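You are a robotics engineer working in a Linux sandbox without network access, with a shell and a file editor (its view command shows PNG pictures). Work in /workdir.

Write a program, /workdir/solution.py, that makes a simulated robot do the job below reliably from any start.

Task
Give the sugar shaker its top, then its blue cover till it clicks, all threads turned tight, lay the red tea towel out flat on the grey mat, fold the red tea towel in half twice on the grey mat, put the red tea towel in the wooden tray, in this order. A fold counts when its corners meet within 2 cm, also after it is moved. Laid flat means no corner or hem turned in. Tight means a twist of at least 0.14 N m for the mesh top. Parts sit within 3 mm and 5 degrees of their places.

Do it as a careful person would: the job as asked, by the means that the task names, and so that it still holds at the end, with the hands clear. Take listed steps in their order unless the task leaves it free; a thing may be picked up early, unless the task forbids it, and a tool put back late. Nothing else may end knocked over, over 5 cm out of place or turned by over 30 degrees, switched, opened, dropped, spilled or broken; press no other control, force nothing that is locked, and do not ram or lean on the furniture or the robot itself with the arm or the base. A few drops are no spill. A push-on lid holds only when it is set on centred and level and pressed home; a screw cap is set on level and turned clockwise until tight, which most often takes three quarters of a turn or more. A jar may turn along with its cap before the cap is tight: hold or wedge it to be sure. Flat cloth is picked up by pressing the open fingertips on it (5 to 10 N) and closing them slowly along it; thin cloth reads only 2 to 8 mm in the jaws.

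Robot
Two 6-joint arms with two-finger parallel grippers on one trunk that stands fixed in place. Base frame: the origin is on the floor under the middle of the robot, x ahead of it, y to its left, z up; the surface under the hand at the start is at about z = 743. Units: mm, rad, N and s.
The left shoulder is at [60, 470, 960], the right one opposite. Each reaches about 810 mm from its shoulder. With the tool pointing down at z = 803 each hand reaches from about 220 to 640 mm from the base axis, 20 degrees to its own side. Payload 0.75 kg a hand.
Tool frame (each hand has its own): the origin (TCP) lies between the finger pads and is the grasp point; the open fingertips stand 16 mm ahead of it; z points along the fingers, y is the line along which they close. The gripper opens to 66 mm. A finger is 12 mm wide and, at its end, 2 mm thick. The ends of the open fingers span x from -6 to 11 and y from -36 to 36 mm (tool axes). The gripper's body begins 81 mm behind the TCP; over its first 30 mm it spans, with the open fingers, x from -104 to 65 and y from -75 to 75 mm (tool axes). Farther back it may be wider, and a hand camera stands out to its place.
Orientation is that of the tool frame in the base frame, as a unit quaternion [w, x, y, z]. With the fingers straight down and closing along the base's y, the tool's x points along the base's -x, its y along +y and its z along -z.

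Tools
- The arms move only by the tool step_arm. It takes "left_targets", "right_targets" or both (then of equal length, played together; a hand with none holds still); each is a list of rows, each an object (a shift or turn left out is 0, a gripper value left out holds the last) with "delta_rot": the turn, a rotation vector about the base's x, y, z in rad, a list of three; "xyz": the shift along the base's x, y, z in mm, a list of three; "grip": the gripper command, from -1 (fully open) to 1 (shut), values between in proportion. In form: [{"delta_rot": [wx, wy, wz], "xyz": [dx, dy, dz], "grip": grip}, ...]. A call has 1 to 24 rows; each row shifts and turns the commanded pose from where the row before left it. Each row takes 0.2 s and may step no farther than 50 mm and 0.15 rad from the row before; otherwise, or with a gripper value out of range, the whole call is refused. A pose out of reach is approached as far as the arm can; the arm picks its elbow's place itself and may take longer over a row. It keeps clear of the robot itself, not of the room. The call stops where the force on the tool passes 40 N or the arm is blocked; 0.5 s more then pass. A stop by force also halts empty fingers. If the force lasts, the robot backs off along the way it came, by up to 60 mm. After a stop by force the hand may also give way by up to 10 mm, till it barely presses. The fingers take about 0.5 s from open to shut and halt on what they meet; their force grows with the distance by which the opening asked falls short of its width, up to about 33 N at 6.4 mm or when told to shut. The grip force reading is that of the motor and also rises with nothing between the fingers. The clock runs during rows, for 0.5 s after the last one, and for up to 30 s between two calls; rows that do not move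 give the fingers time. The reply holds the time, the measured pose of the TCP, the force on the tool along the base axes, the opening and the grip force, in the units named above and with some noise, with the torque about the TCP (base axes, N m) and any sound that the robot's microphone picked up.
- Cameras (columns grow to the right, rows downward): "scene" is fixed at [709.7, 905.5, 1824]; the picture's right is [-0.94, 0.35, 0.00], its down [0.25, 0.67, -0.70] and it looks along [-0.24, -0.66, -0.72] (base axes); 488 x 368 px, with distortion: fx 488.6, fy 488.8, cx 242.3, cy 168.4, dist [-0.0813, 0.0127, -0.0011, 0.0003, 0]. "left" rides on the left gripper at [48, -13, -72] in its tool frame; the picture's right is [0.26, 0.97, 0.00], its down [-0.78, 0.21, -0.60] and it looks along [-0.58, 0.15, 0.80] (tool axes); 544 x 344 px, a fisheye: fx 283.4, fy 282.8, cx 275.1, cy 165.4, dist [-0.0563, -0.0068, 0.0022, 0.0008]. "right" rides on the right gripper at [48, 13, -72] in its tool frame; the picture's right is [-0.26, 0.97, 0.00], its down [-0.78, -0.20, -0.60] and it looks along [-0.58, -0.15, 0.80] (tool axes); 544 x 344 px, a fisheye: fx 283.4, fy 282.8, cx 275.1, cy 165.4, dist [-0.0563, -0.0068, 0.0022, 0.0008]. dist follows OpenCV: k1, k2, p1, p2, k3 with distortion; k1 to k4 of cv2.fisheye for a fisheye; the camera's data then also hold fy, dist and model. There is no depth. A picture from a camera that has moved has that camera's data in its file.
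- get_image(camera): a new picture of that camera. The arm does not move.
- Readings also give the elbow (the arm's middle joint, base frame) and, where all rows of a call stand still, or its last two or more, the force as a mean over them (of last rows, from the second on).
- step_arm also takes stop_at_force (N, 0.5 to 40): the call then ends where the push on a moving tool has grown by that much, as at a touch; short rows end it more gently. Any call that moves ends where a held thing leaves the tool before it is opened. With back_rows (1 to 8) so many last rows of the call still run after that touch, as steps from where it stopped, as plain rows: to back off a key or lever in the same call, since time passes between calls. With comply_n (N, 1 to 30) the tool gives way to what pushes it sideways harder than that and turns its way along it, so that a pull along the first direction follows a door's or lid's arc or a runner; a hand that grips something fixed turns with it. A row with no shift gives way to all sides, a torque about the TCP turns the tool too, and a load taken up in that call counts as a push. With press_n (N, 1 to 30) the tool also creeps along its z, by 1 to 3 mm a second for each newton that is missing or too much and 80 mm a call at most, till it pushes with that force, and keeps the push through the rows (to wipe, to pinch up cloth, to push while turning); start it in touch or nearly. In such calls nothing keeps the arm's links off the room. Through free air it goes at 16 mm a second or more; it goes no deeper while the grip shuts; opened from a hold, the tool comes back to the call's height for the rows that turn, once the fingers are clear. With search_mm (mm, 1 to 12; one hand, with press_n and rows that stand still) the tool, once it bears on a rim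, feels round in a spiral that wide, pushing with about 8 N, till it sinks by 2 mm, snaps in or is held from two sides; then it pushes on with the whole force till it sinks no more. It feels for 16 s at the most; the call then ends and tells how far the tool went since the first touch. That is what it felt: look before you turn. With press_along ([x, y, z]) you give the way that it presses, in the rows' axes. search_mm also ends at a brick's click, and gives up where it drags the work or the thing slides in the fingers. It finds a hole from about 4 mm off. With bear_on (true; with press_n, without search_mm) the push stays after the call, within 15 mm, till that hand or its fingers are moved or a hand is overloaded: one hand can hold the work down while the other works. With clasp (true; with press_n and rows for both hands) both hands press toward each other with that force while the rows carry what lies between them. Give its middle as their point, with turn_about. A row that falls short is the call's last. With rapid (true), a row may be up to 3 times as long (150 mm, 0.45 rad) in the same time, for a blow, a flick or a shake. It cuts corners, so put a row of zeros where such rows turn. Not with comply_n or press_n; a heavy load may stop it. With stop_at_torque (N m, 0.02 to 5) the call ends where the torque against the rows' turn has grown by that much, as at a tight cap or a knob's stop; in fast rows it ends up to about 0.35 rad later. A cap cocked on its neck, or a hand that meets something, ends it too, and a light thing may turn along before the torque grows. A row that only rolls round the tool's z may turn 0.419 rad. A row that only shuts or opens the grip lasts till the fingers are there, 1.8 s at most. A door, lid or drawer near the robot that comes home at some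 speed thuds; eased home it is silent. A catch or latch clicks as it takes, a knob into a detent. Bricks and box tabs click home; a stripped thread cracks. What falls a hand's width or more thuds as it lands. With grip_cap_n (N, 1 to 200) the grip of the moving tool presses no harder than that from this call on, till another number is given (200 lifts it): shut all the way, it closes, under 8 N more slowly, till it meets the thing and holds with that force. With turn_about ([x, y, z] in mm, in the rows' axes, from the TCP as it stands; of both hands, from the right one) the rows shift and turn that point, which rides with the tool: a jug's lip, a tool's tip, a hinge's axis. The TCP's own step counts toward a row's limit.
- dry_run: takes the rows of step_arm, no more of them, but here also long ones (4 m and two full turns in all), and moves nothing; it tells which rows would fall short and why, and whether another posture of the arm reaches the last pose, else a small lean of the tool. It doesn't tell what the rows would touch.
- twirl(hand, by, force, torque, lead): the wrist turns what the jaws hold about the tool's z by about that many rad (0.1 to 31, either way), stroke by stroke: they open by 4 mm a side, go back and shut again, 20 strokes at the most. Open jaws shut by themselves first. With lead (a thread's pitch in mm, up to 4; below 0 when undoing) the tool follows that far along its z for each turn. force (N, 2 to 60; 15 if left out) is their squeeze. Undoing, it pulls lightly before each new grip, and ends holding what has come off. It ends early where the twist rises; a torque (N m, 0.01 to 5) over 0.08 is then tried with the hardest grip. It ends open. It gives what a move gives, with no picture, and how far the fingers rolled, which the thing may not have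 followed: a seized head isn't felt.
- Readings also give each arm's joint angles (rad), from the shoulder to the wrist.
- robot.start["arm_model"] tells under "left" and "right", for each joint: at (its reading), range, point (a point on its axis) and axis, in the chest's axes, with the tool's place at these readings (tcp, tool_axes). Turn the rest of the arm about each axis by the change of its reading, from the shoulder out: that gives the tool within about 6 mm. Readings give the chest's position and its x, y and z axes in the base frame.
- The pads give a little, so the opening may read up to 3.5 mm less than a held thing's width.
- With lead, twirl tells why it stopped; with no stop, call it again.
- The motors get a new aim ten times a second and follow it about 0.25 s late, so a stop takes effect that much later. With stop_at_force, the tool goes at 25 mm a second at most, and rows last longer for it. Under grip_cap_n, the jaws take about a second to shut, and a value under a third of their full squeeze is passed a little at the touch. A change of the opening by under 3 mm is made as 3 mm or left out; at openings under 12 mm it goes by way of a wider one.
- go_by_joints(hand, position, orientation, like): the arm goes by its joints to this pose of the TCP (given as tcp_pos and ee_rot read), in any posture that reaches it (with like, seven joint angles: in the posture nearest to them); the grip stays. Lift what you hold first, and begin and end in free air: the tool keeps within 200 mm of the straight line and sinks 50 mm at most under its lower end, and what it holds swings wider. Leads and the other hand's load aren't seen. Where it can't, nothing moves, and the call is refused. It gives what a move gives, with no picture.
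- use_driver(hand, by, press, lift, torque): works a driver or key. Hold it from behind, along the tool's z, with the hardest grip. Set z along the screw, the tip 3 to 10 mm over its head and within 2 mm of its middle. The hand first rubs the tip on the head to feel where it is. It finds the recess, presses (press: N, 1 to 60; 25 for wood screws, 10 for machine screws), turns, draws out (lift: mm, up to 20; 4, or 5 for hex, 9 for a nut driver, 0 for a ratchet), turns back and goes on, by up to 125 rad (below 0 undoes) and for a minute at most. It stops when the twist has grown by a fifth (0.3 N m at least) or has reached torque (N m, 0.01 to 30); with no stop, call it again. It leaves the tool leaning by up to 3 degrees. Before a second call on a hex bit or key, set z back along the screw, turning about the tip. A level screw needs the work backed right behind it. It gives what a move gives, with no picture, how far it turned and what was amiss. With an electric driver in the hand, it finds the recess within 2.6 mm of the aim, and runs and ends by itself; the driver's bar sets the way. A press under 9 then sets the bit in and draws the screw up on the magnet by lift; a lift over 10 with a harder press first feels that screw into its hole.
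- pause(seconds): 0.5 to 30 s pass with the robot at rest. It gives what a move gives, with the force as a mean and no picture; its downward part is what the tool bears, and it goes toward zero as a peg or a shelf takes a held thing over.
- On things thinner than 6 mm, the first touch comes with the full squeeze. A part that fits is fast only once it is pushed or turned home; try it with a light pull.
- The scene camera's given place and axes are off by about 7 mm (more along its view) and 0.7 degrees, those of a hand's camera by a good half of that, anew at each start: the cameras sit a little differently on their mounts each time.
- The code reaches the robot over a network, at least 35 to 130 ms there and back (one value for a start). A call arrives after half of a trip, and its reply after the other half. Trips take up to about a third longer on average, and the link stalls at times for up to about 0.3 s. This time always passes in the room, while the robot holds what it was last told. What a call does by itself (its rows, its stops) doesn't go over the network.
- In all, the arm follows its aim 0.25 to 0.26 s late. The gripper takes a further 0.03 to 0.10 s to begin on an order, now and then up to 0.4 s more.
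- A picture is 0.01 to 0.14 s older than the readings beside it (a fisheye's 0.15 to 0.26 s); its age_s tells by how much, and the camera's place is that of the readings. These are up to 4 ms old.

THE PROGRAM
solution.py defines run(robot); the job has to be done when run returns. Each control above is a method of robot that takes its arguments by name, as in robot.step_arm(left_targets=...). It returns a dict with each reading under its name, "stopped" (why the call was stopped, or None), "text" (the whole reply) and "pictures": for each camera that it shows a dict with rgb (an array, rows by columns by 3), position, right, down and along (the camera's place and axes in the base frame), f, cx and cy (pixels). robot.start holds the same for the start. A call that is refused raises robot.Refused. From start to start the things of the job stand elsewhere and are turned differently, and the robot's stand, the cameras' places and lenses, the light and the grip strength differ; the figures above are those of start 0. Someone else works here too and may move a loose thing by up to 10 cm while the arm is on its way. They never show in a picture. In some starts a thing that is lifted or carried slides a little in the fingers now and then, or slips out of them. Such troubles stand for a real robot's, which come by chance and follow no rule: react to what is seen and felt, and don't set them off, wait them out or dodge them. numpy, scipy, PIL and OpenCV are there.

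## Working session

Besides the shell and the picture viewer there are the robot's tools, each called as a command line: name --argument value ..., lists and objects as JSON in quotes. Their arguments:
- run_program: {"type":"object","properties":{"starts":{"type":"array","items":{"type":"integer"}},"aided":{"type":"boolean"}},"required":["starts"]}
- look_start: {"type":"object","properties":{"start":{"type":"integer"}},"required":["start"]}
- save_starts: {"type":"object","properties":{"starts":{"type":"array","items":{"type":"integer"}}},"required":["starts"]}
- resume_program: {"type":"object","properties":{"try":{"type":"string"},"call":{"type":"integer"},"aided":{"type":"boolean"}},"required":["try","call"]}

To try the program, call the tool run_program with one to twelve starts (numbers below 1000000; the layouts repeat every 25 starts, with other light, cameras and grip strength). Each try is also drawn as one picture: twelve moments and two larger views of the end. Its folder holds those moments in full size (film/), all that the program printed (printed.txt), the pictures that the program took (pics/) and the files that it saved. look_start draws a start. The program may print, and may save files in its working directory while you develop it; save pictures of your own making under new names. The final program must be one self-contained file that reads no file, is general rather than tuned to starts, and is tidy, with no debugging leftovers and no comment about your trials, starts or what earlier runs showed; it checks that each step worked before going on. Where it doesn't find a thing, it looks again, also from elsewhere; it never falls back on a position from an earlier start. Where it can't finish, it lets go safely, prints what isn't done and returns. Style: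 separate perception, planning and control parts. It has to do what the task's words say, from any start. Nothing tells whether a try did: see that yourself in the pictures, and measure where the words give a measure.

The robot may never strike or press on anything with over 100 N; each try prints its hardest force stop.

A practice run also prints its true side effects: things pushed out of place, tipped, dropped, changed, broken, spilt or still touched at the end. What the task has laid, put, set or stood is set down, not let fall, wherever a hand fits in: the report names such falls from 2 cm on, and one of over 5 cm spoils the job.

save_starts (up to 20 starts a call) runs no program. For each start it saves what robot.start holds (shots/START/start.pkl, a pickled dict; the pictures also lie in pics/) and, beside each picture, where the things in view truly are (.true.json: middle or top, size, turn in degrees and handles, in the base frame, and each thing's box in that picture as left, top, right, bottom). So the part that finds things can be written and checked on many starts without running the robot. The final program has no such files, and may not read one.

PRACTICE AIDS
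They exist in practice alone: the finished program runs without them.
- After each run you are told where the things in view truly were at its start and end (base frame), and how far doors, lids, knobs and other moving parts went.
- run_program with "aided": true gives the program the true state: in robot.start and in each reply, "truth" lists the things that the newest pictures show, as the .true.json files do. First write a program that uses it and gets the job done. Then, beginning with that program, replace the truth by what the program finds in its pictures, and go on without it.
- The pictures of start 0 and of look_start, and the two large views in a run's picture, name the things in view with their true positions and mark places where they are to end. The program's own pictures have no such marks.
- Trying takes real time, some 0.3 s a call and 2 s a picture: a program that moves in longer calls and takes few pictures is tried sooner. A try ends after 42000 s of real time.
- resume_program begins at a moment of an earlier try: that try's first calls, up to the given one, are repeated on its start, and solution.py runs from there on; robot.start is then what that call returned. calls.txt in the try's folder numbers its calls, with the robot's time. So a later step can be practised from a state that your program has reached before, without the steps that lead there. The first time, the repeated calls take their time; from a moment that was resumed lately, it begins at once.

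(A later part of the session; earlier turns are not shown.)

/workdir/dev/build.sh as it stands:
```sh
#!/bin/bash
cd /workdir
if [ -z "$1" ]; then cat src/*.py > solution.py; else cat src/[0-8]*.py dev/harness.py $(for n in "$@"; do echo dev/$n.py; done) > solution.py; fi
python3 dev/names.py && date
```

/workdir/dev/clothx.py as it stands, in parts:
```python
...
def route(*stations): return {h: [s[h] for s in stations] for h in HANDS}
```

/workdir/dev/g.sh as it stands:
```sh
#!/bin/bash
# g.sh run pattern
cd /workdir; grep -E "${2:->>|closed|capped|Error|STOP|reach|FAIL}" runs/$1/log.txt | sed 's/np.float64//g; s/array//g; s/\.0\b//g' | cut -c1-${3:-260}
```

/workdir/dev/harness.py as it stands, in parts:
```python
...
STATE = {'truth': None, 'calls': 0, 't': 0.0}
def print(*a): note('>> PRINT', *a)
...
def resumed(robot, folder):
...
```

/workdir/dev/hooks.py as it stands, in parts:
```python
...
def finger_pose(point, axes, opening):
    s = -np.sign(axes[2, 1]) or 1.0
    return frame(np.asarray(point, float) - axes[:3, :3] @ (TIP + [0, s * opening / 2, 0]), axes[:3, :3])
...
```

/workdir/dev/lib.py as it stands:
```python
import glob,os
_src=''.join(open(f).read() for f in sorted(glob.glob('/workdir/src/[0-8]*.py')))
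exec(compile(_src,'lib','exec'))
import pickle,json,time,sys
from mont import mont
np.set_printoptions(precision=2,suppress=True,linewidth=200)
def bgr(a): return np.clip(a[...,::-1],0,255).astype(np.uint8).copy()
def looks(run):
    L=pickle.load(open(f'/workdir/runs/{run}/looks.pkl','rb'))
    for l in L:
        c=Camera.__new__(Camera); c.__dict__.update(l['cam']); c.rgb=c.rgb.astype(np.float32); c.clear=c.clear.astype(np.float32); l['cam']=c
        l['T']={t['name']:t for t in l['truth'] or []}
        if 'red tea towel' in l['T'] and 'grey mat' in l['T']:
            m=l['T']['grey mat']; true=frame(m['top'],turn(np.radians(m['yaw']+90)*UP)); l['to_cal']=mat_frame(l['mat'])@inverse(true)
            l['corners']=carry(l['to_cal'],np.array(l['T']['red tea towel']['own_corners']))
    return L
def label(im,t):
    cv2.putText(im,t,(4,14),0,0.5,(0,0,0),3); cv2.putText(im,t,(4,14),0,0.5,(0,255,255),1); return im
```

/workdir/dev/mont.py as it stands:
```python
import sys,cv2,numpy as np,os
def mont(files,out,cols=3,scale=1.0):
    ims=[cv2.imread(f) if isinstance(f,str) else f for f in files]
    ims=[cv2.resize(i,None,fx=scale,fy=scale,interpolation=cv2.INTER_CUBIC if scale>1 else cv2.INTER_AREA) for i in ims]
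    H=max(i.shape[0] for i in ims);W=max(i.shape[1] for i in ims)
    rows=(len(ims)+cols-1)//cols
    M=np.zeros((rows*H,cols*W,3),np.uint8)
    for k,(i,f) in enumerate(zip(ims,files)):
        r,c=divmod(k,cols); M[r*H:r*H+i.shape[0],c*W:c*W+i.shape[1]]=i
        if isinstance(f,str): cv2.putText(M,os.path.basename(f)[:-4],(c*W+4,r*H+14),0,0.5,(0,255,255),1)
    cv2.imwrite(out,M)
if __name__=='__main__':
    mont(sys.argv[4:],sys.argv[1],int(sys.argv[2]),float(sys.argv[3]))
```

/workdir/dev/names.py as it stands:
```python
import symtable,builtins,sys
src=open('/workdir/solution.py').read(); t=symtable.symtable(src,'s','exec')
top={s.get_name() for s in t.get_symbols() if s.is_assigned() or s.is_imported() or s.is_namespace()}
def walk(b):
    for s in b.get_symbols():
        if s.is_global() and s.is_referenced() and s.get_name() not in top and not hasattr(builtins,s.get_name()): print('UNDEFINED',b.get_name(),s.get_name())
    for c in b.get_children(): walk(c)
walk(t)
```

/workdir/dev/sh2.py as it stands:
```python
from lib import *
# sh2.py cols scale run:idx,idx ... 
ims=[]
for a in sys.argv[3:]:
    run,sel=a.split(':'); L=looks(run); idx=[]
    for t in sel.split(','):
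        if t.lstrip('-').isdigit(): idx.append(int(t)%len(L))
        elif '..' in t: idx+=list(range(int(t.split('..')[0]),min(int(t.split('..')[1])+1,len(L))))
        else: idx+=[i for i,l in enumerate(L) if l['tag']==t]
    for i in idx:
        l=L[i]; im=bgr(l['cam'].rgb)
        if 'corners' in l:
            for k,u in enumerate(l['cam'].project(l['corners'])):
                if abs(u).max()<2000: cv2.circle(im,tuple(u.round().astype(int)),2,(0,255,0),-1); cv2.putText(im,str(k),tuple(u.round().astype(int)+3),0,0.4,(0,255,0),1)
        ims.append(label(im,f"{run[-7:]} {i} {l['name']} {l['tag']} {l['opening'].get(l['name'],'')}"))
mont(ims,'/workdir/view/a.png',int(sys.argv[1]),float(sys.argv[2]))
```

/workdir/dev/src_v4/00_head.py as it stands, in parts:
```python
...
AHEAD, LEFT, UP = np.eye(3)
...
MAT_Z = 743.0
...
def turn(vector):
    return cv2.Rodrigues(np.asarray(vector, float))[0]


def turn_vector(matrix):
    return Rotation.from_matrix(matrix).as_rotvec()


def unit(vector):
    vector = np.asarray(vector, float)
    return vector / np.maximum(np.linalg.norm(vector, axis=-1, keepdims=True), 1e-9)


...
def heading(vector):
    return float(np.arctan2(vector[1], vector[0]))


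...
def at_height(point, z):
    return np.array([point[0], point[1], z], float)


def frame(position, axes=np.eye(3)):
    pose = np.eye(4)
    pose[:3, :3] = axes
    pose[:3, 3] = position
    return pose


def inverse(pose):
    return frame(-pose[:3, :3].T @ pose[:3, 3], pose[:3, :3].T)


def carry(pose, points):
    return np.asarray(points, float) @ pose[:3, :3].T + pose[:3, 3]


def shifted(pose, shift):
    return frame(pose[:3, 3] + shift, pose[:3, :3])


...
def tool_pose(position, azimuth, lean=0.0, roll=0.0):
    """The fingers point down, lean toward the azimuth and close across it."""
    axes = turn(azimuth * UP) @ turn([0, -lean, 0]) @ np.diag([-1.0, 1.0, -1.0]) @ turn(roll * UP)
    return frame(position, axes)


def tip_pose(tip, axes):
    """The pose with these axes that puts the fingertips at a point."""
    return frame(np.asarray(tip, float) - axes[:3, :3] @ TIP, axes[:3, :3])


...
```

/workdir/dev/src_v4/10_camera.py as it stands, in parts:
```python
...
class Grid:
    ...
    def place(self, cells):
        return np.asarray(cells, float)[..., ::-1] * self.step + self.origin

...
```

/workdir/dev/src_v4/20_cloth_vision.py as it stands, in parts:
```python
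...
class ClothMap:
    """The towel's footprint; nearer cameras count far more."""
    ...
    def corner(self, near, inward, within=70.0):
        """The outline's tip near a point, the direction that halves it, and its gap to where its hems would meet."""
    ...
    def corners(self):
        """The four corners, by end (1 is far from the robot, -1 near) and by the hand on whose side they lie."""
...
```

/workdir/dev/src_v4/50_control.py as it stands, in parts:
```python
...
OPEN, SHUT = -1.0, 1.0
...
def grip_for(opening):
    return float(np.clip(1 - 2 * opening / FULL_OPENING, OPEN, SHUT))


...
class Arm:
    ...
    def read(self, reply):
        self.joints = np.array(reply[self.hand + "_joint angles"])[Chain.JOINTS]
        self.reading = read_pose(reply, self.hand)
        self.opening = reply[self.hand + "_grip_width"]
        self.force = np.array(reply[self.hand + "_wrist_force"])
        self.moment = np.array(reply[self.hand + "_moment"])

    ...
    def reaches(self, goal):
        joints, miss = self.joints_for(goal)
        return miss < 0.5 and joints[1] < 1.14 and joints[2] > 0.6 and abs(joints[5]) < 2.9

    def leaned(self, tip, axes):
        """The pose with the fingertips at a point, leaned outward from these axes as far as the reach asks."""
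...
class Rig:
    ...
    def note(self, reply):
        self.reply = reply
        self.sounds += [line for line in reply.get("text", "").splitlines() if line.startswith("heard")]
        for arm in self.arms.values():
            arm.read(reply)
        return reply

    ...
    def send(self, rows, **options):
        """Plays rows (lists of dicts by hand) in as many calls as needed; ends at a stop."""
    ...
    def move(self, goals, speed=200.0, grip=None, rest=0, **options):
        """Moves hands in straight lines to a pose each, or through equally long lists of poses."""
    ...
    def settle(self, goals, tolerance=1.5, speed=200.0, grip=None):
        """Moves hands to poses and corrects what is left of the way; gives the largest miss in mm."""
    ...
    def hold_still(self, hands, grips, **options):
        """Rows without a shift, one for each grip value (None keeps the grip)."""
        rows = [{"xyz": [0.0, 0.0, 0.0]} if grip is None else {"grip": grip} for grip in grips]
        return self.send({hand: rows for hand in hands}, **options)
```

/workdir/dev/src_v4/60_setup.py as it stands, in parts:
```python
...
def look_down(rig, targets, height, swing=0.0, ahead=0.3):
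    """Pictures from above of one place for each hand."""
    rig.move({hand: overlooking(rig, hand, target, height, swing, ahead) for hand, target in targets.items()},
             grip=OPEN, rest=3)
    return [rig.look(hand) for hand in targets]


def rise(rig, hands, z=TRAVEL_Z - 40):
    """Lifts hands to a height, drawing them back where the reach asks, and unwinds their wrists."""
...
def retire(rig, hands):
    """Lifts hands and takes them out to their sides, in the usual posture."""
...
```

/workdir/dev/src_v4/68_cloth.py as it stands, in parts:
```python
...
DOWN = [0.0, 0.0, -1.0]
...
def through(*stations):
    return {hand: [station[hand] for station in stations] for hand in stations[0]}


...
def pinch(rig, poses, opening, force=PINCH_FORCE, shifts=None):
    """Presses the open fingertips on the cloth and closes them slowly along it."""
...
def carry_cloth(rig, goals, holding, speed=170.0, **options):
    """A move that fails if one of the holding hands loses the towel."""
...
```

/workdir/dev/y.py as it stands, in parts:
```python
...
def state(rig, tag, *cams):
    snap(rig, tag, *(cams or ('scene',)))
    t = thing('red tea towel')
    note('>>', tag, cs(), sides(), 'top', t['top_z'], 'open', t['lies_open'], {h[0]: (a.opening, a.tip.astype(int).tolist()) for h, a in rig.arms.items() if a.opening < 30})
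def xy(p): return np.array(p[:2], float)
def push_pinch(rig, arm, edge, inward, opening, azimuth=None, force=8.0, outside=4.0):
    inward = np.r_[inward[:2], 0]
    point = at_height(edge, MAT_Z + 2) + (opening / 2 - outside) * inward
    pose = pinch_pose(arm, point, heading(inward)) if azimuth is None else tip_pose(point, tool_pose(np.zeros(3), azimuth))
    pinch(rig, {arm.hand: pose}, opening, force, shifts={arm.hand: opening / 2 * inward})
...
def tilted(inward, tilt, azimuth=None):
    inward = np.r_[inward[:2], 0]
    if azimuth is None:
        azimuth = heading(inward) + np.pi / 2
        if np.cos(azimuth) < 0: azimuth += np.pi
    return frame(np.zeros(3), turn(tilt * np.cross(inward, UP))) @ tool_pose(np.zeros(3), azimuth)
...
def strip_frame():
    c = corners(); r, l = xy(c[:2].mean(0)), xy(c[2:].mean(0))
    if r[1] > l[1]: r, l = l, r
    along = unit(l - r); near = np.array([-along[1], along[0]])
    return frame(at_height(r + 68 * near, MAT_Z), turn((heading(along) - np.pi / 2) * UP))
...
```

```bash
cd /workdir && dev/g.sh 046_start11 '>>|Error|STOP' 220; cd dev && python3 sh2.py 3 0.8 046_start11:2..13
```

```text
[2 217s] >> start [[447, -246, 744], [446, -245, 746], [455, 165, 745], [453, 167, 744]] [2, 411, 3, 414] top 752 open 0.51 {}
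[12 232s] >> < pinch aim [([ 379, -226,  745])] lean [0] r:w2.9 tip[ 382 -204  746] c0@46
[13 232s] >> pinched [[414, -236, 753], [417, -232, 760], [456, 162, 745], [455, 165, 744]] [9, 398, 3, 405] top 772 open 0.47 {'r': (2.9, [382, -204, 746])}
[16 235s] >> drawn [[409, -381, 884], [411, -379, 888], [453, -34, 745], [451, -31, 744]] [5, 376, 4, 380] top 897 open 0.41 {'r': (2.9, [374, -349, 878])}
[16 235s] >> free [ 69.2 213.    1.5]
[19 239s] >> over [[417, -169, 844], [416, -168, 846], [453, -34, 745], [451, -31, 744]] [2, 172, 4, 174] top 860 open 0.28 {'r': (2.9, [381, -137, 834])}
[19 239s] >> free [ 69.2 213.    1.5]
[23 244s] >> down [[394, -102, 765], [399, -98, 773], [460, -38, 746], [458, -36, 744]] [10, 90, 3, 94] top 780 open 0.25 {'r': (2.9, [383, -70, 750])}
[25 245s] >> opened [[431, -71, 781], [445, -38, 780], [461, -39, 745], [459, -36, 744]] [36, 38, 4, 58] top 781 open 0.25 {'r': (29.9, [385, -59, 751])}
[27 248s] >> ironed [[435, -57, 775], [450, -22, 750], [461, -39, 745], [459, -36, 744]] [45, 21, 4, 44] top 778 open 0.26 {'r': (29.9, [384, -27, 749])}
[30 251s] >> released [[435, -57, 776], [450, -21, 750], [461, -39, 745], [460, -36, 744]] [47, 22, 3, 45] top 778 open 0.26 {'r': (29.9, [385, -24, 829])}
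[33 254s] >> packet [[435, -57, 776], [450, -21, 750], [461, -39, 745], [460, -36, 744]] [47, 22, 3, 45] top 778 open 0.26 {}
```

View /workdir/view/a.png

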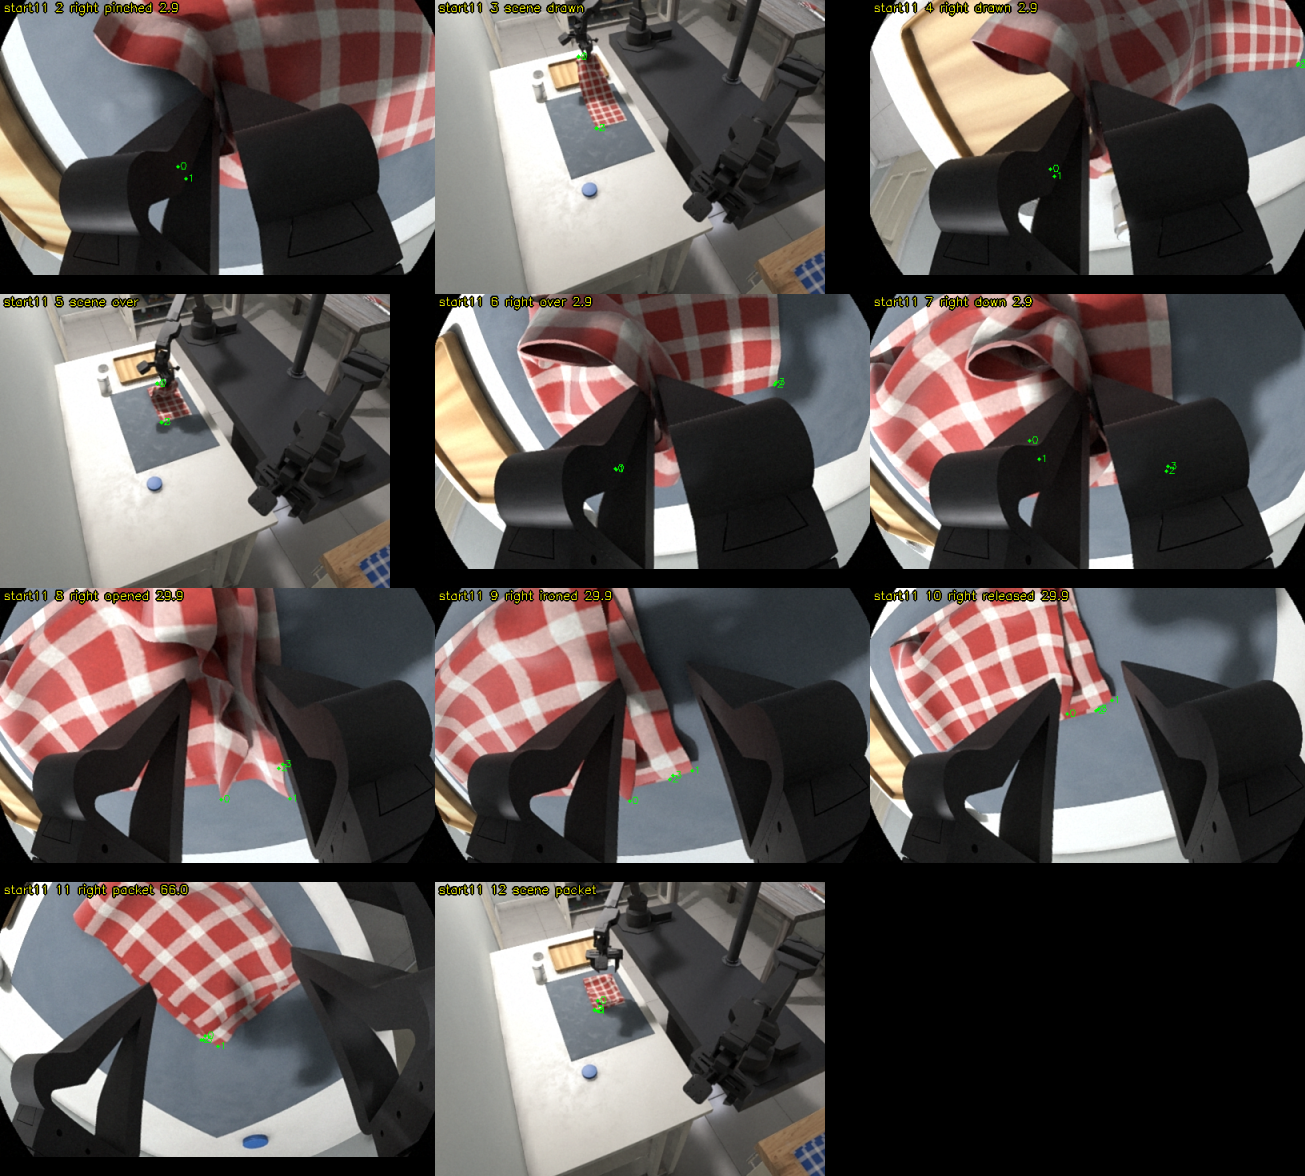

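```bash
cd /workdir && cat >> dev/y.py <<'EOF'
def swing(rig, opening=32.0, lean=0.35, route=((172, 50), (145, 100), (115, 110), (85, 90), (58, 58), (32, 32), (12, 16))):
    R = rig.arms['right']; retire(rig, ['left']); place = strip_frame(); across = place[:3, 0]; flap = opening - 4
    az = heading(place[:3, 1]) - np.pi
    edge = carry(place, [-62.0, 16.0, 2.0])
    rise(rig, ['right'], 860.0)
    rig.move({'right': [tool_pose(at_height(edge, 860), a) for a in (0.0, -0.8, az)]})
    pinch(rig, {'right': tip_pose(edge + (opening / 2 - 10) * across, tool_pose(np.zeros(3), az, lean))}, opening, 8.0, shifts={'right': opening / 2 * across})
    state(rig, 'pinched', 'right')
    c = corners(); r, l = sorted([xy(c[:2].mean(0)), xy(c[2:].mean(0))], key=lambda p: p[1])
    held = carry(inverse(place), R.tip); flap = held[0] + 68; note('>> held', held)
    carry_cloth(rig, {'right': shifted(R.pose, [0, -54, 10])}, ['right'], speed=80.0, rest=2)
    state(rig, 'drawn')
    c = corners(); r, l = sorted([xy(c[:2].mean(0)), xy(c[2:].mean(0))], key=lambda p: p[1])
    along = unit(l - r); near = np.array([-along[1], along[0]]); a = 205 - held[1]
    pivot = frame(at_height(l + 136 * near - 203 * along, MAT_Z), turn(heading(along) * UP))
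    def st(angle, h, tilt=0.0):
        al = np.radians(angle); b = flap * np.clip((130 - angle) / 45, -1, 1); rad = np.sqrt((a - 3) ** 2 - h ** 2)
        p = [rad * np.cos(al) - b * np.sin(al), -(rad * np.sin(al) + b * np.cos(al)), h]
        axes = frame(np.zeros(3), turn(-al * UP) @ turn(-tilt * AHEAD)) @ tool_pose(np.zeros(3), 0.0, lean)
        pose = pivot @ tip_pose(p, axes)
        if not R.reaches(pose): note('>> reach', angle)
        return {'right': pose}
    for part in (route[:3], route[3:5], route[5:]):
        carry_cloth(rig, through(*[st(al, h, 0.3 * (al < 60)) for al, h in part]), ['right'], speed=110.0, rest=2)
        state(rig, 'swing', 'scene', 'right')
    rig.settle(st(0, 8, 0.3), tolerance=2.0, speed=50.0)
    state(rig, 'down', 'right')
    rig.hold_still(['right'], [grip_for(14.0)])
    rig.move({'right': shifted(R.pose, 70 * UP - 25 * AHEAD)}, speed=80.0, rest=2)
    state(rig, 'released', 'right')
    STATE['tag'] = 'packet'; look_down(rig, {'right': carry(pivot, [100, -70, 0])}, 200.0); state(rig, 'packet')
EOF
cat > dev/y1.py <<'EOF'
def experiment(robot):
    rig = resumed(robot, '041_start11'); state(rig, 'start')
    swing(rig)
EOF
dev/build.sh hooks y y1
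```

```text
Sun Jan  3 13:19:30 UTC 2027
```

resume_program --try "041_start11" --call 134 --aided true

```text
start 11: the program ran to its end; ended at 234 s after 11 calls; force stops 0; side effects: red towel is still touched; picture: runs/047_start11/film.png
truly, at the start (base frame, mm): shaker can middle [625.0, -351.0, 781.0], turned -95.0 degrees; mesh top middle [605.0, -514.0, 750.0], turned -123.0 degrees; blue cover middle [568.0, 251.0, 746.0], turned -97.0 degrees; red tea towel middle [428.0, 341.0, 762.0], its own corners [[390.0, 315.0, 742.0], [424.0, 227.0, 741.0], [496.0, 242.0, 770.0], [512.0, 443.0, 741.0]], 26% lying open; grey mat top [443.0, -60.0, 743.0], turned -90.0 degrees; linen tray top [408.0, -452.0, 745.0], turned -91.0 degrees; tea towel middle [68.0, 948.0, 913.0], its own corners [[-46.0, 781.0, 911.0], [-41.0, 783.0, 913.0], [-42.0, 790.0, 914.0], [-42.0, 794.0, 916.0]], 26% lying open; wooden tray middle [408.0, -452.0, 752.0], turned -91.0 degrees
truly, at the end (base frame, mm): shaker can middle [625.0, -351.0, 781.0], turned -95.0 degrees; mesh top middle [605.0, -514.0, 750.0], turned -123.0 degrees; blue cover middle [568.0, 251.0, 746.0], turned -97.0 degrees; red tea towel middle [384.0, -37.0, 745.0], its own corners [[442.0, -245.0, 744.0], [441.0, -244.0, 746.0], [446.0, 167.0, 745.0], [444.0, 169.0, 744.0]], 50% lying open; grey mat top [443.0, -60.0, 743.0], turned -90.0 degrees; linen tray top [408.0, -452.0, 745.0], turned -91.0 degrees; wooden tray middle [408.0, -452.0, 752.0], turned -91.0 degrees; tea towel middle [68.0, 948.0, 913.0], its own corners [[-46.0, 781.0, 911.0], [-41.0, 783.0, 913.0], [-42.0, 790.0, 914.0], [-42.0, 794.0, 916.0]], 26% lying open
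EXC Failure('the fingers closed without the towel')
```

```bash
cd /workdir && dev/g.sh 047_start11 '>>|Error|STOP' 220; cd dev && python3 sh2.py 3 0.8 047_start11:2..13
```

```text
[2 217s] >> start [[447, -246, 744], [446, -245, 746], [455, 165, 745], [453, 167, 744]] [2, 411, 3, 414] top 752 open 0.51 {}
[11 234s] >> < pinch FAILED the fingers closed without the towelTraceback (most recent call last):
  File "/workdir/dev/sh2.py", line 16, in <module>
    mont(ims,'/workdir/view/a.png',int(sys.argv[1]),float(sys.argv[2]))
    ~~~~^^^^^^^^^^^^^^^^^^^^^^^^^^^^^^^^^^^^^^^^^^^^^^^^^^^^^^^^^^^^^^^
  File "/workdir/dev/mont.py", line 5, in mont
    H=max(i.shape[0] for i in ims);W=max(i.shape[1] for i in ims)
ValueError: max() iterable argument is empty
```

View /workdir/view/a.png

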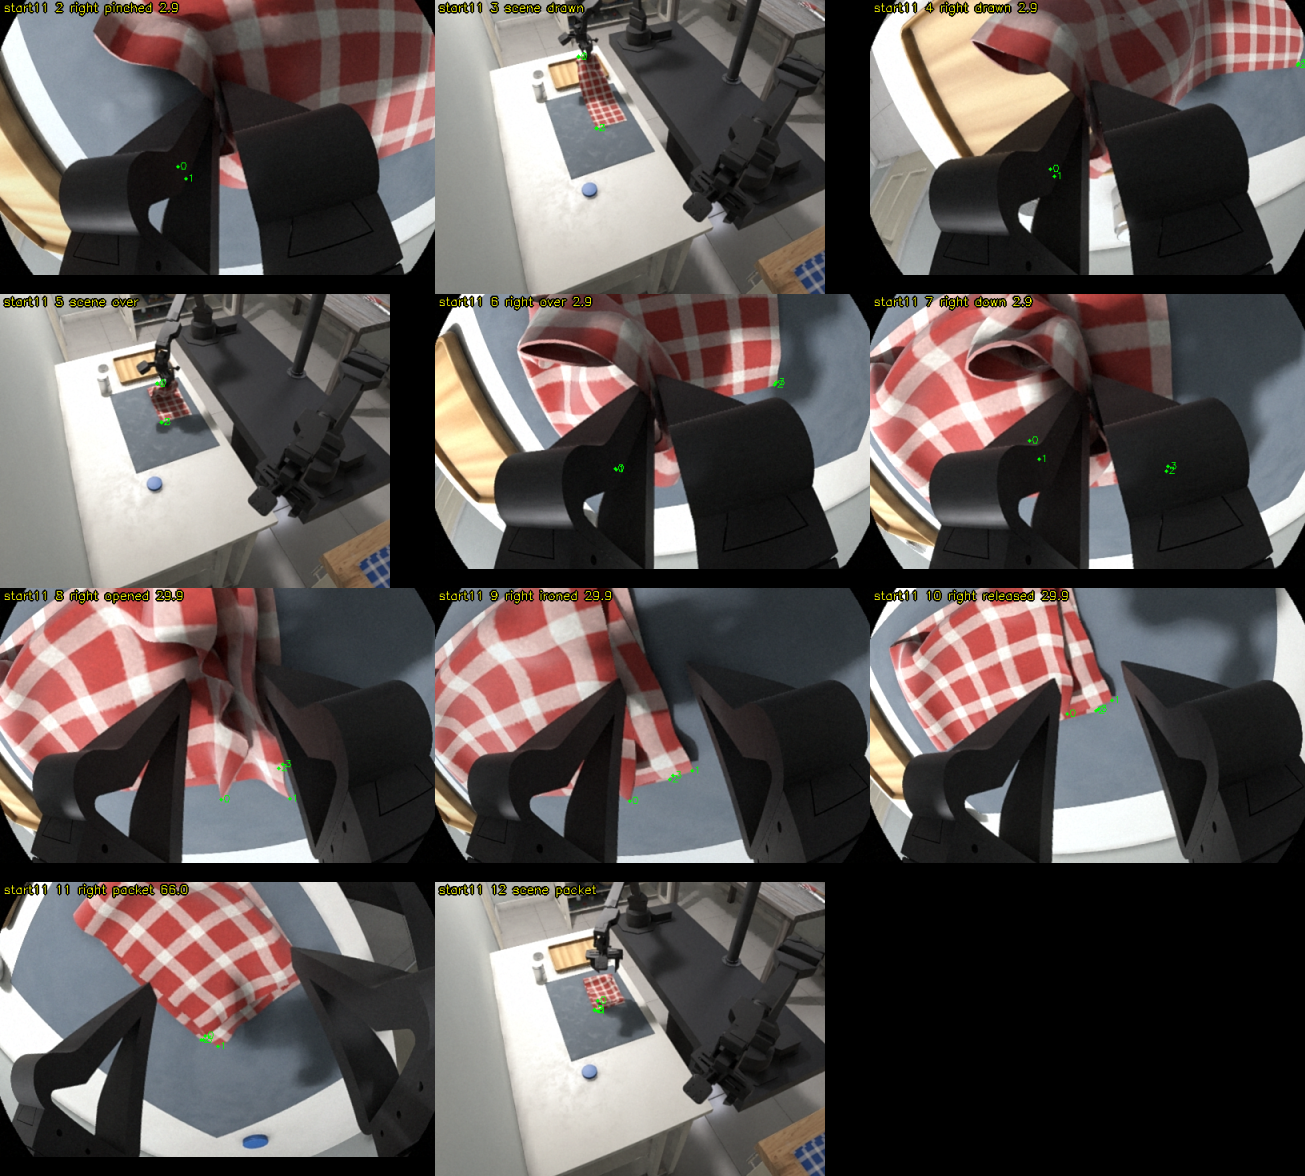

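```bash
cd /workdir && tail -22 runs/047_start11/log.txt | cut -c1-220 | head -12; python3 - <<'EOF'
import re
s=open('/workdir/dev/y.py').read()
s=s.replace("def swing(rig, opening=32.0,","def swing(rig, opening=42.0,")
s=s.replace("""    edge = carry(place, [-62.0, 16.0, 2.0])
    rise(rig, ['right'], 860.0)
""","""    edge = carry(place, [-62.0, 0.0, 2.0])
    k = ClothMap(look_down(rig, {'right': edge + [30, 30, 0]}, 200.0)).corner(edge, across + place[:3, 1]); note('>> corner', edge, k)
    edge = at_height(k.tip, MAT_Z + 2) + 16 * place[:3, 1]
    rise(rig, ['right'], 860.0)
""")
s=s.replace("edge + (opening / 2 - 10) * across","edge + (opening / 2 - 6) * across")
open('/workdir/dev/y.py','w').write(s)
EOF
dev/build.sh hooks y y1
```

```text
[7 228s]    . step_arm  [4] 2.5s r p[326.1, -222.3, 774.6] F[0.9, -0.4, 2.3] M[-0.12, 0.1, -0.05] w31.9 g0.0 
[8 229s]    . step_arm  [2] 3.7s r p[326.2, -220.2, 764.4] F[-0.9, -1.2, 11.4] M[-0.11, -0.07, -0.06] w31.7 g0.0 
[9 230s]    . step_arm {'press_n': 8.0, 'press_along': [0.0, 0.0, -1.0]} [3] 9.3s r p[326.2, -220.2, 764.4] F[-2.1, -1.8, 11.4] M[0.01, -0.09, -0.04] w31.7 g0.0 
[10 233s]    . step_arm {'press_n': 8.0, 'press_along': [0.0, 0.0, -1.0]} [12] 24.4s r p[338.1, -219.0, 764.8] F[-5.7, -3.9, 9.8] M[0.19, -0.04, 0.06] w0.0 g25.2 
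[11 234s]    . step_arm  [3] 9.5s r p[339.0, -219.1, 765.0] F[-3.2, -3.8, 10.8] M[0.1, 0.03, -0.04] w0.0 g25.7 
[11 234s] >> < pinch FAILED the fingers closed without the towel
[11 234s] Traceback (most recent call last):
  File "solution.py", line 2086, in run
    experiment(Spy(robot))
    ~~~~~~~~~~^^^^^^^^^^^^
  File "solution.py", line 2299, in experiment
    swing(rig)
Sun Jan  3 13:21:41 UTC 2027
```

resume_program --try "041_start11" --call 134 --aided true

```text
start 11: the program ran to its end; ended at 256 s after 36 calls; force stops 0; side effects: none; picture: runs/048_start11/film.png
truly, at the start (base frame, mm): shaker can middle [625.0, -351.0, 781.0], turned -95.0 degrees; mesh top middle [605.0, -514.0, 750.0], turned -123.0 degrees; blue cover middle [568.0, 251.0, 746.0], turned -97.0 degrees; red tea towel middle [428.0, 341.0, 762.0], its own corners [[390.0, 315.0, 742.0], [424.0, 227.0, 741.0], [496.0, 242.0, 770.0], [512.0, 443.0, 741.0]], 26% lying open; grey mat top [443.0, -60.0, 743.0], turned -90.0 degrees; linen tray top [408.0, -452.0, 745.0], turned -91.0 degrees; tea towel middle [68.0, 948.0, 913.0], its own corners [[-46.0, 781.0, 911.0], [-41.0, 783.0, 913.0], [-42.0, 790.0, 914.0], [-42.0, 794.0, 916.0]], 26% lying open; wooden tray middle [408.0, -452.0, 752.0], turned -91.0 degrees
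truly, at the end (base frame, mm): shaker can middle [625.0, -351.0, 781.0], turned -95.0 degrees; mesh top middle [605.0, -514.0, 750.0], turned -123.0 degrees; blue cover middle [568.0, 251.0, 746.0], turned -97.0 degrees; red tea towel middle [361.0, 29.0, 747.0], its own corners [[397.0, 144.0, 748.0], [370.0, 149.0, 748.0], [432.0, 122.0, 745.0], [431.0, 124.0, 744.0]], 29% lying open; grey mat top [443.0, -60.0, 743.0], turned -90.0 degrees; linen tray top [408.0, -452.0, 745.0], turned -91.0 degrees; tea towel middle [68.0, 948.0, 913.0], its own corners [[-46.0, 781.0, 911.0], [-41.0, 783.0, 913.0], [-42.0, 790.0, 914.0], [-42.0, 794.0, 916.0]], 26% lying open
```

```bash
cd /workdir && dev/g.sh 048_start11 '>>|Error|STOP' 220; cd dev && python3 sh2.py 3 0.8 048_start11:1..14
```

```text
[2 217s] >> start [[447, -246, 744], [446, -245, 746], [455, 165, 745], [453, 167, 744]] [2, 411, 3, 414] top 752 open 0.51 {}
[6 222s] >> corner [ 316.9 -243.2  745. ] Corner(tip=([ 308.8, -234.5]), inward=([0.8, 0.6]), bluntness=(4.342960846752565))
[15 237s] >> < pinch aim [([ 324, -218,  745])] lean [0.35] r:w11.2 tip[ 344 -218  748] c1@110
[16 237s] >> pinched [[454, -242, 744], [452, -242, 746], [455, 165, 745], [453, 167, 744]] [3, 408, 3, 410] top 765 open 0.49 {'r': (11.2, [344, -218, 748])}
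[16 237s] >> held [-34.6  24.8   5.4]
[18 239s] >> drawn [[457, -287, 744], [451, -290, 746], [441, 121, 745], [440, 123, 744]] [7, 412, 2, 412] top 779 open 0.49 {'r': (11, [343, -274, 763])}
[21 242s] >> swing [[495, -191, 744], [477, -144, 748], [441, 120, 745], [440, 122, 744]] [50, 268, 2, 319] top 867 open 0.38 {'r': (11, [436, -148, 851])}
[24 245s] >> swing [[549, -97, 744], [539, -63, 745], [441, 120, 745], [440, 122, 744]] [35, 209, 2, 246] top 814 open 0.39 {'r': (10.8, [468, -19, 799])}
[27 248s] >> swing [[503, 63, 744], [480, 82, 748], [441, 120, 746], [440, 122, 744]] [30, 55, 3, 87] top 770 open 0.32 {'r': (10.1, [374, 81, 754])}
[30 251s] >> down [[467, 100, 745], [443, 113, 752], [441, 120, 745], [439, 122, 744]] [29, 10, 3, 36] top 768 open 0.28 {'r': (9.9, [338, 92, 752])}
[33 254s] >> released [[405, 144, 748], [372, 144, 745], [441, 120, 745], [440, 122, 744]] [33, 73, 2, 41] top 844 open 0.26 {'r': (14.5, [314, 94, 821])}
[36 256s] >> packet [[406, 143, 748], [379, 148, 748], [441, 120, 745], [440, 122, 744]] [27, 68, 2, 40] top 763 open 0.29 {}
```

View /workdir/view/a.png

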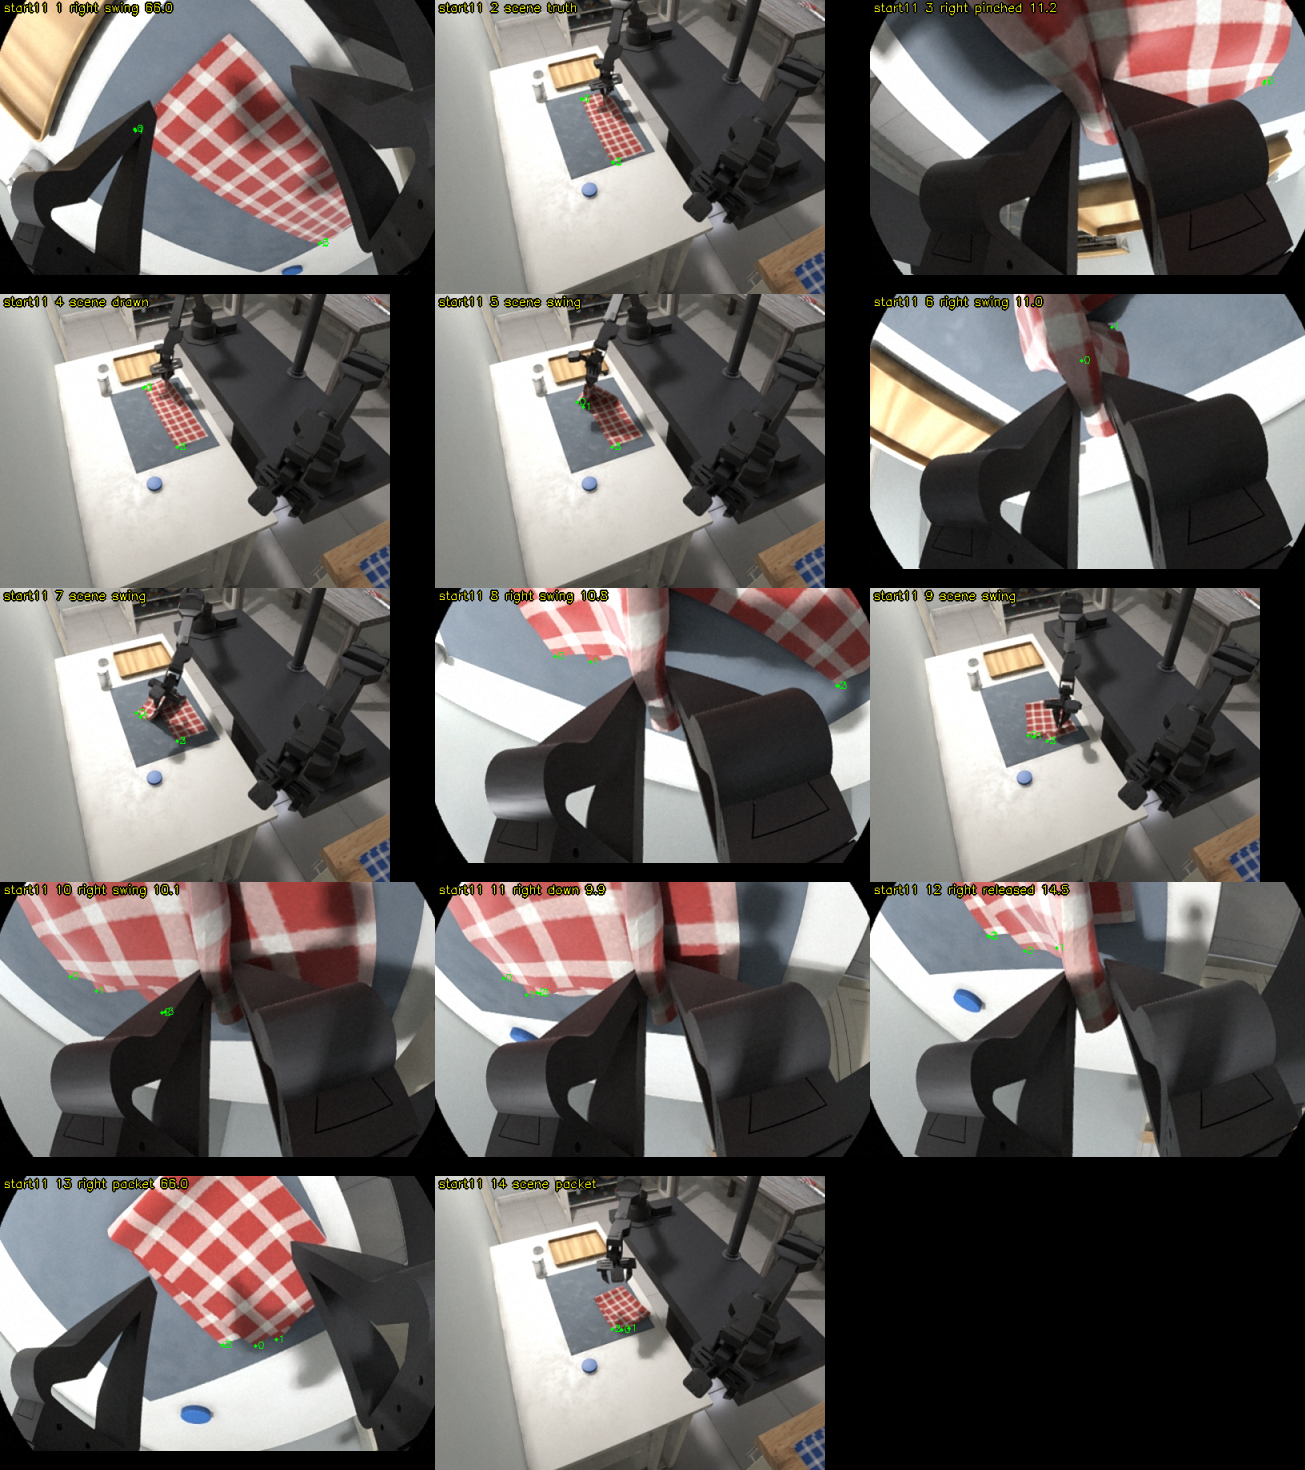

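```bash
cd /workdir && dev/g.sh 040_start8 '>>' 200 | sed -n '/STRIP/,/TRAY/p' | head -24; grep -m1 -o "wooden tray middle [^;]*" runs/040_start8/printed.txt; cd dev; python3 - <<'EOF'
from lib import *
L=looks('040_start8')
for i,l in enumerate(L):
    if 150<l['call']<175: print(i,l['call'],l['tag'],l['name'])
print({k:v.get('centre',v.get('top')) for k,v in L[-1]['T'].items()})
EOF
```

```text
[133 224s] >> STRIP
[143 246s] >> < pinch aim [([331, -35, 745])] lean [0] r:w4.4 tip[334 -34 745] c0@218
[152 256s] >> < take_strip_middle r:w3.6 tip[375 -33 752] c3@199TRUE [[429, -228, 746], [432, -229, 748], [433, 160, 746], [429, 157, 744]] [4, 390, 5, 386] top 775 open 0.48 pairs [4. 5.] spread 390
[163 277s] >> SURVEY 31347 [([502, -110], 3), ([509, -246], 9), ([294, -129], 5), ([304, -263], 10)] [[209, 205], [137, 135]] TRUE [[294, -133, 744], [299, -129, 744], [291, -129, 749], [291, -135, 74
[163 277s] >> PACKET
[168 284s] >> < find_tray [ 400. -447.  745.] 0 true [ 400.5 -447.2  752. ] -90
[176 303s] >> < pinch aim [([ 491, -178,  745])] lean [0] r:w4.2 tip[ 495 -175  748] c2@174
[187 328s] >> SURVEY 30006 [([493, -379], 1), ([506, -520], 4), ([303, -393], 5), ([310, -533], 3)] [[190, 197], [142, 140]] TRUE [[298, -395, 757], [323, -401, 757], [339, -375, 746], [293, -426, 760
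[187 328s] >> TRAY
29 152 ridge right
30 161 survey right
31 163 survey right
32 164 find_tray scene
33 166 find_tray right
34 168 find_tray right
{'shaker can': [701.0, -293.0, 781.0], 'mesh top': [611.0, -383.0, 750.0], 'blue cover': [599.0, 270.0, 746.0], 'red tea towel': [405.0, -457.0, 753.0], 'grey mat': [443.0, -60.0, 743.0], 'linen tray': [403.0, -449.0, 745.0], 'tea towel': [68.0, 948.0, 913.0], 'wooden tray': [403.0, -449.0, 752.0]}
```

```bash
cd /workdir && cat >> dev/y.py <<'EOF'
def side_transport(rig, a, b, tray, share=0.5, opening=44.0, high=45.0):
    R = rig.arms['right']; along = unit(np.r_[np.array(b) - a, 0.0]); inward = np.cross(UP, along)
    edge = at_height(np.array(a) + share * (np.array(b) - a), MAT_Z)
    push_pinch(rig, R, edge, inward, opening, outside=6.0)
    state(rig, 'pinched', 'right')
    axes = frame(np.zeros(3), turn(-heading(along) * UP)) @ R.pose; flap = (R.tip - edge) @ inward; x = (share - 0.5) * 205
    def st(y, h, tilt=0.0): return {'right': tip_pose(np.array(tray) + [x, y, h], frame(np.zeros(3), turn(tilt * AHEAD)) @ axes)}
    carry_cloth(rig, through({'right': shifted(R.pose, [0, -25, 25])}, st(130, high, 0.3), st(60, high, 0.4)), ['right'], speed=100.0, rest=2)
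    state(rig, 'rim', 'right')
    carry_cloth(rig, through(st(-68 + flap + 10, 25, 0.4)), ['right'], speed=80.0)
    rig.settle(st(-68 + flap - 4, 10, 0.4), tolerance=3.0, speed=50.0)
    state(rig, 'down', 'right')
    rig.move(st(-68 + flap - 14, 14, 0.4), grip=grip_for(30.0), speed=30.0, rest=2)
    state(rig, 'opened', 'right')
    rig.move({'right': shifted(R.pose, [0, -25, 70])}, speed=80.0, rest=2)
    STATE['tag'] = 'packet'; look_down(rig, {'right': np.array(tray)}, 200.0); state(rig, 'packet')
EOF
cat > dev/y1.py <<'EOF'
def experiment(robot):
    rig = resumed(robot, '040_start8'); state(rig, 'start', 'right')
    side_transport(rig, [304., -263.], [509., -246.], [400., -447., 745.])
EOF
dev/build.sh hooks y y1
```

```text
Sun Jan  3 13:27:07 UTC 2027
```

resume_program --try "040_start8" --call 163 --aided true

```text
start 8: the program ran to its end; ended at 305 s after 22 calls; force stops 0; side effects: none; picture: runs/049_start8/film.png
truly, at the start (base frame, mm): shaker can middle [701.0, -293.0, 781.0], turned -64.0 degrees; mesh top middle [611.0, -383.0, 750.0], turned -90.0 degrees; blue cover middle [599.0, 270.0, 746.0], turned -71.0 degrees; red tea towel middle [428.0, 341.0, 762.0], its own corners [[390.0, 316.0, 742.0], [424.0, 228.0, 741.0], [496.0, 242.0, 770.0], [512.0, 443.0, 741.0]], 26% lying open; grey mat top [443.0, -60.0, 743.0], turned -90.0 degrees; linen tray top [403.0, -449.0, 745.0], turned -90.0 degrees; tea towel middle [68.0, 948.0, 913.0], its own corners [[-46.0, 781.0, 911.0], [-41.0, 783.0, 913.0], [-42.0, 790.0, 914.0], [-42.0, 794.0, 916.0]], 26% lying open; wooden tray middle [403.0, -449.0, 752.0], turned -90.0 degrees
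truly, at the end (base frame, mm): shaker can middle [701.0, -293.0, 781.0], turned -64.0 degrees; mesh top middle [611.0, -383.0, 750.0], turned -90.0 degrees; blue cover middle [599.0, 270.0, 746.0], turned -71.0 degrees; red tea towel middle [365.0, -363.0, 759.0], its own corners [[344.0, -181.0, 757.0], [359.0, -186.0, 766.0], [276.0, -437.0, 749.0], [266.0, -377.0, 773.0]], 32% lying open; grey mat top [443.0, -60.0, 743.0], turned -90.0 degrees; linen tray top [404.0, -449.0, 745.0], turned -90.0 degrees; wooden tray middle [404.0, -449.0, 753.0], turned -90.0 degrees
```

```bash
cd /workdir; dev/g.sh 049_start8 '>>|Error|STOP' 220; cd dev && python3 sh2.py 3 0.8 049_start8:0,2..6
```

```text
[2 278s] >> start [[294, -133, 744], [299, -129, 744], [291, -129, 749], [291, -135, 745]] [6, 9, 7, 4] top 760 open 0.26 {}
[10 292s] >> < pinch aim [([ 405, -238,  745])] lean [0] r:w6.3 tip[ 405 -222  747] c2@134
[11 292s] >> pinched [[290, -126, 744], [295, -122, 744], [307, -130, 750], [288, -129, 746]] [6, 16, 19, 4] top 770 open 0.25 {'r': (6.3, [405, -222, 747])}
[13 295s] >> rim [[322, -138, 744], [328, -136, 744], [287, -307, 753], [263, -259, 743]] [6, 176, 55, 135] top 811 open 0.33 {'r': (2.1, [395, -381, 794])}
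[16 299s] >> down [[351, -176, 756], [362, -182, 768], [277, -427, 750], [262, -374, 773]] [17, 260, 60, 218] top 798 open 0.31 {'r': (2.1, [401, -487, 754])}
[18 300s] >> opened [[341, -179, 757], [356, -184, 766], [273, -435, 749], [263, -375, 773]] [18, 265, 65, 212] top 798 open 0.32 {}
[22 305s] >> packet [[341, -179, 757], [356, -184, 766], [273, -435, 749], [263, -375, 773]] [18, 265, 65, 212] top 798 open 0.32 {}
```

View /workdir/view/a.png

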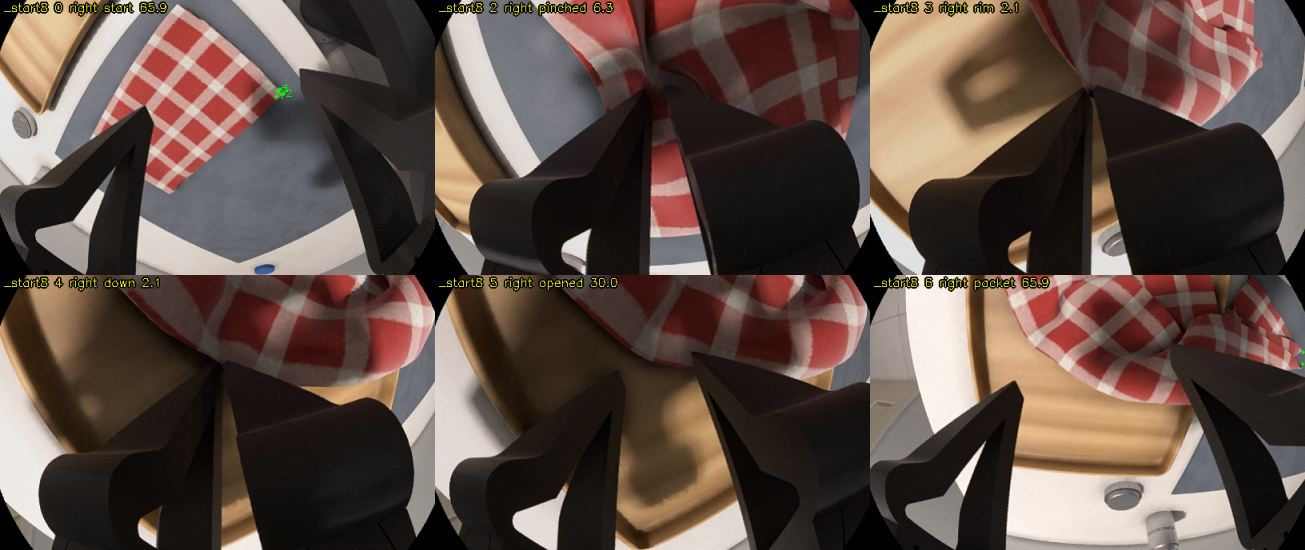

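```bash
cd /workdir && cat >> dev/y.py <<'EOF'
def shovel(rig, arm, edge, inward, opening=44.0, tilts=(0.2, 0.55), force=6.0, outside=7.0, depth=32.0, azimuth=None, count=10):
    inward = unit(np.r_[inward[:2], 0]); edge = at_height(edge, MAT_Z); h = arm.hand
    ops = np.linspace(opening, 4.0, count + 1); tl = np.arcsin(np.sin(tilts[0]) * opening / np.maximum(ops, 1e-3) if False else np.sin(tilts[0] + (tilts[1] - tilts[0]) * np.linspace(0, 1, count + 1) ** 2))
    poses = [finger_pose(edge + s * inward + UP, tilted(inward, t, azimuth), o) for s, t, o in zip(np.linspace(-outside, depth, count + 1), tl, ops)]
    rig.move({h: shifted(poses[0], 50 * UP)}, grip=grip_for(opening))
    rig.settle({h: shifted(poses[0], 14 * UP)}, tolerance=2.0, speed=120.0)
    rig.move({h: poses[0]}, speed=60.0)
    rig.hold_still([h], [None] * 3, press_n=force, press_along=DOWN)
    state(rig, 'ready', h)
    rows = [{'xyz': (b[:3, 3] - a[:3, 3]).tolist(), 'delta_rot': turn_vector(b[:3, :3] @ a[:3, :3].T).tolist(), 'grip': grip_for(o)} for a, b, o in zip(poses, poses[1:], ops[1:])]
    rig.send({h: rows[:6] + [{'xyz': [0, 0, 0]}]}, press_n=force, press_along=DOWN)
    state(rig, 'half', h)
    rig.send({h: rows[6:] + [{'xyz': [0, 0, 0], 'grip': SHUT}] * 2}, press_n=force, press_along=DOWN)
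    rig.hold_still([h], [None, None])
    state(rig, 'closed', h)
def corner_transport(rig, P, B, tray):
    R = rig.arms['right']; inward = unit(np.r_[np.array(B) - P, 0.0])
    shovel(rig, R, np.array(P), inward, azimuth=heading(inward) - np.pi / 2, tilts=(0.2, 0.5), outside=5.0)
    axes = R.pose; flap = (R.tip - at_height(P, 0)) @ inward; goal = np.array(tray) + [100, -66, 0] + flap * inward
    carry_cloth(rig, through({'right': shifted(R.pose, 30 * UP - 25 * inward)}), ['right'], speed=100.0, rest=2)
    state(rig, 'lifted', 'right')
    def st(p, h, yaw=0.0): return {'right': R.leaned(at_height(p, 745 + h), frame(np.zeros(3), turn(yaw * UP)) @ axes)}
    carry_cloth(rig, through(st(R.tip + [-60, -20, 0], 150), st(R.tip + [-150, -60, 0], 250)), ['right'], speed=120.0, rest=2)
    state(rig, 'hung', 'scene', 'right')
    carry_cloth(rig, through(st(goal + 215 * inward, 250), st(goal + 190 * inward, 200), st(goal + 100 * inward, 115), st(goal + 30 * inward, 40)), ['right'], speed=100.0)
    rig.settle(st(goal, 8), tolerance=3.0, speed=50.0)
    state(rig, 'down', 'right')
    rig.move({'right': shifted(R.pose, 6 * UP - 10 * inward)}, grip=grip_for(30.0), speed=30.0, rest=2)
    rig.move({'right': shifted(R.pose, 70 * UP - 25 * inward)}, speed=80.0, rest=2)
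    STATE['tag'] = 'packet'; look_down(rig, {'right': np.array(tray)}, 200.0); state(rig, 'packet')
EOF
cat > dev/y1.py <<'EOF'
def experiment(robot):
    rig = resumed(robot, '040_start8'); state(rig, 'start', 'right')
    corner_transport(rig, [509., -246.], [294., -129.], [400., -447., 745.])
EOF
dev/build.sh hooks y y1
```

```text
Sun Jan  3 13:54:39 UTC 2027
```

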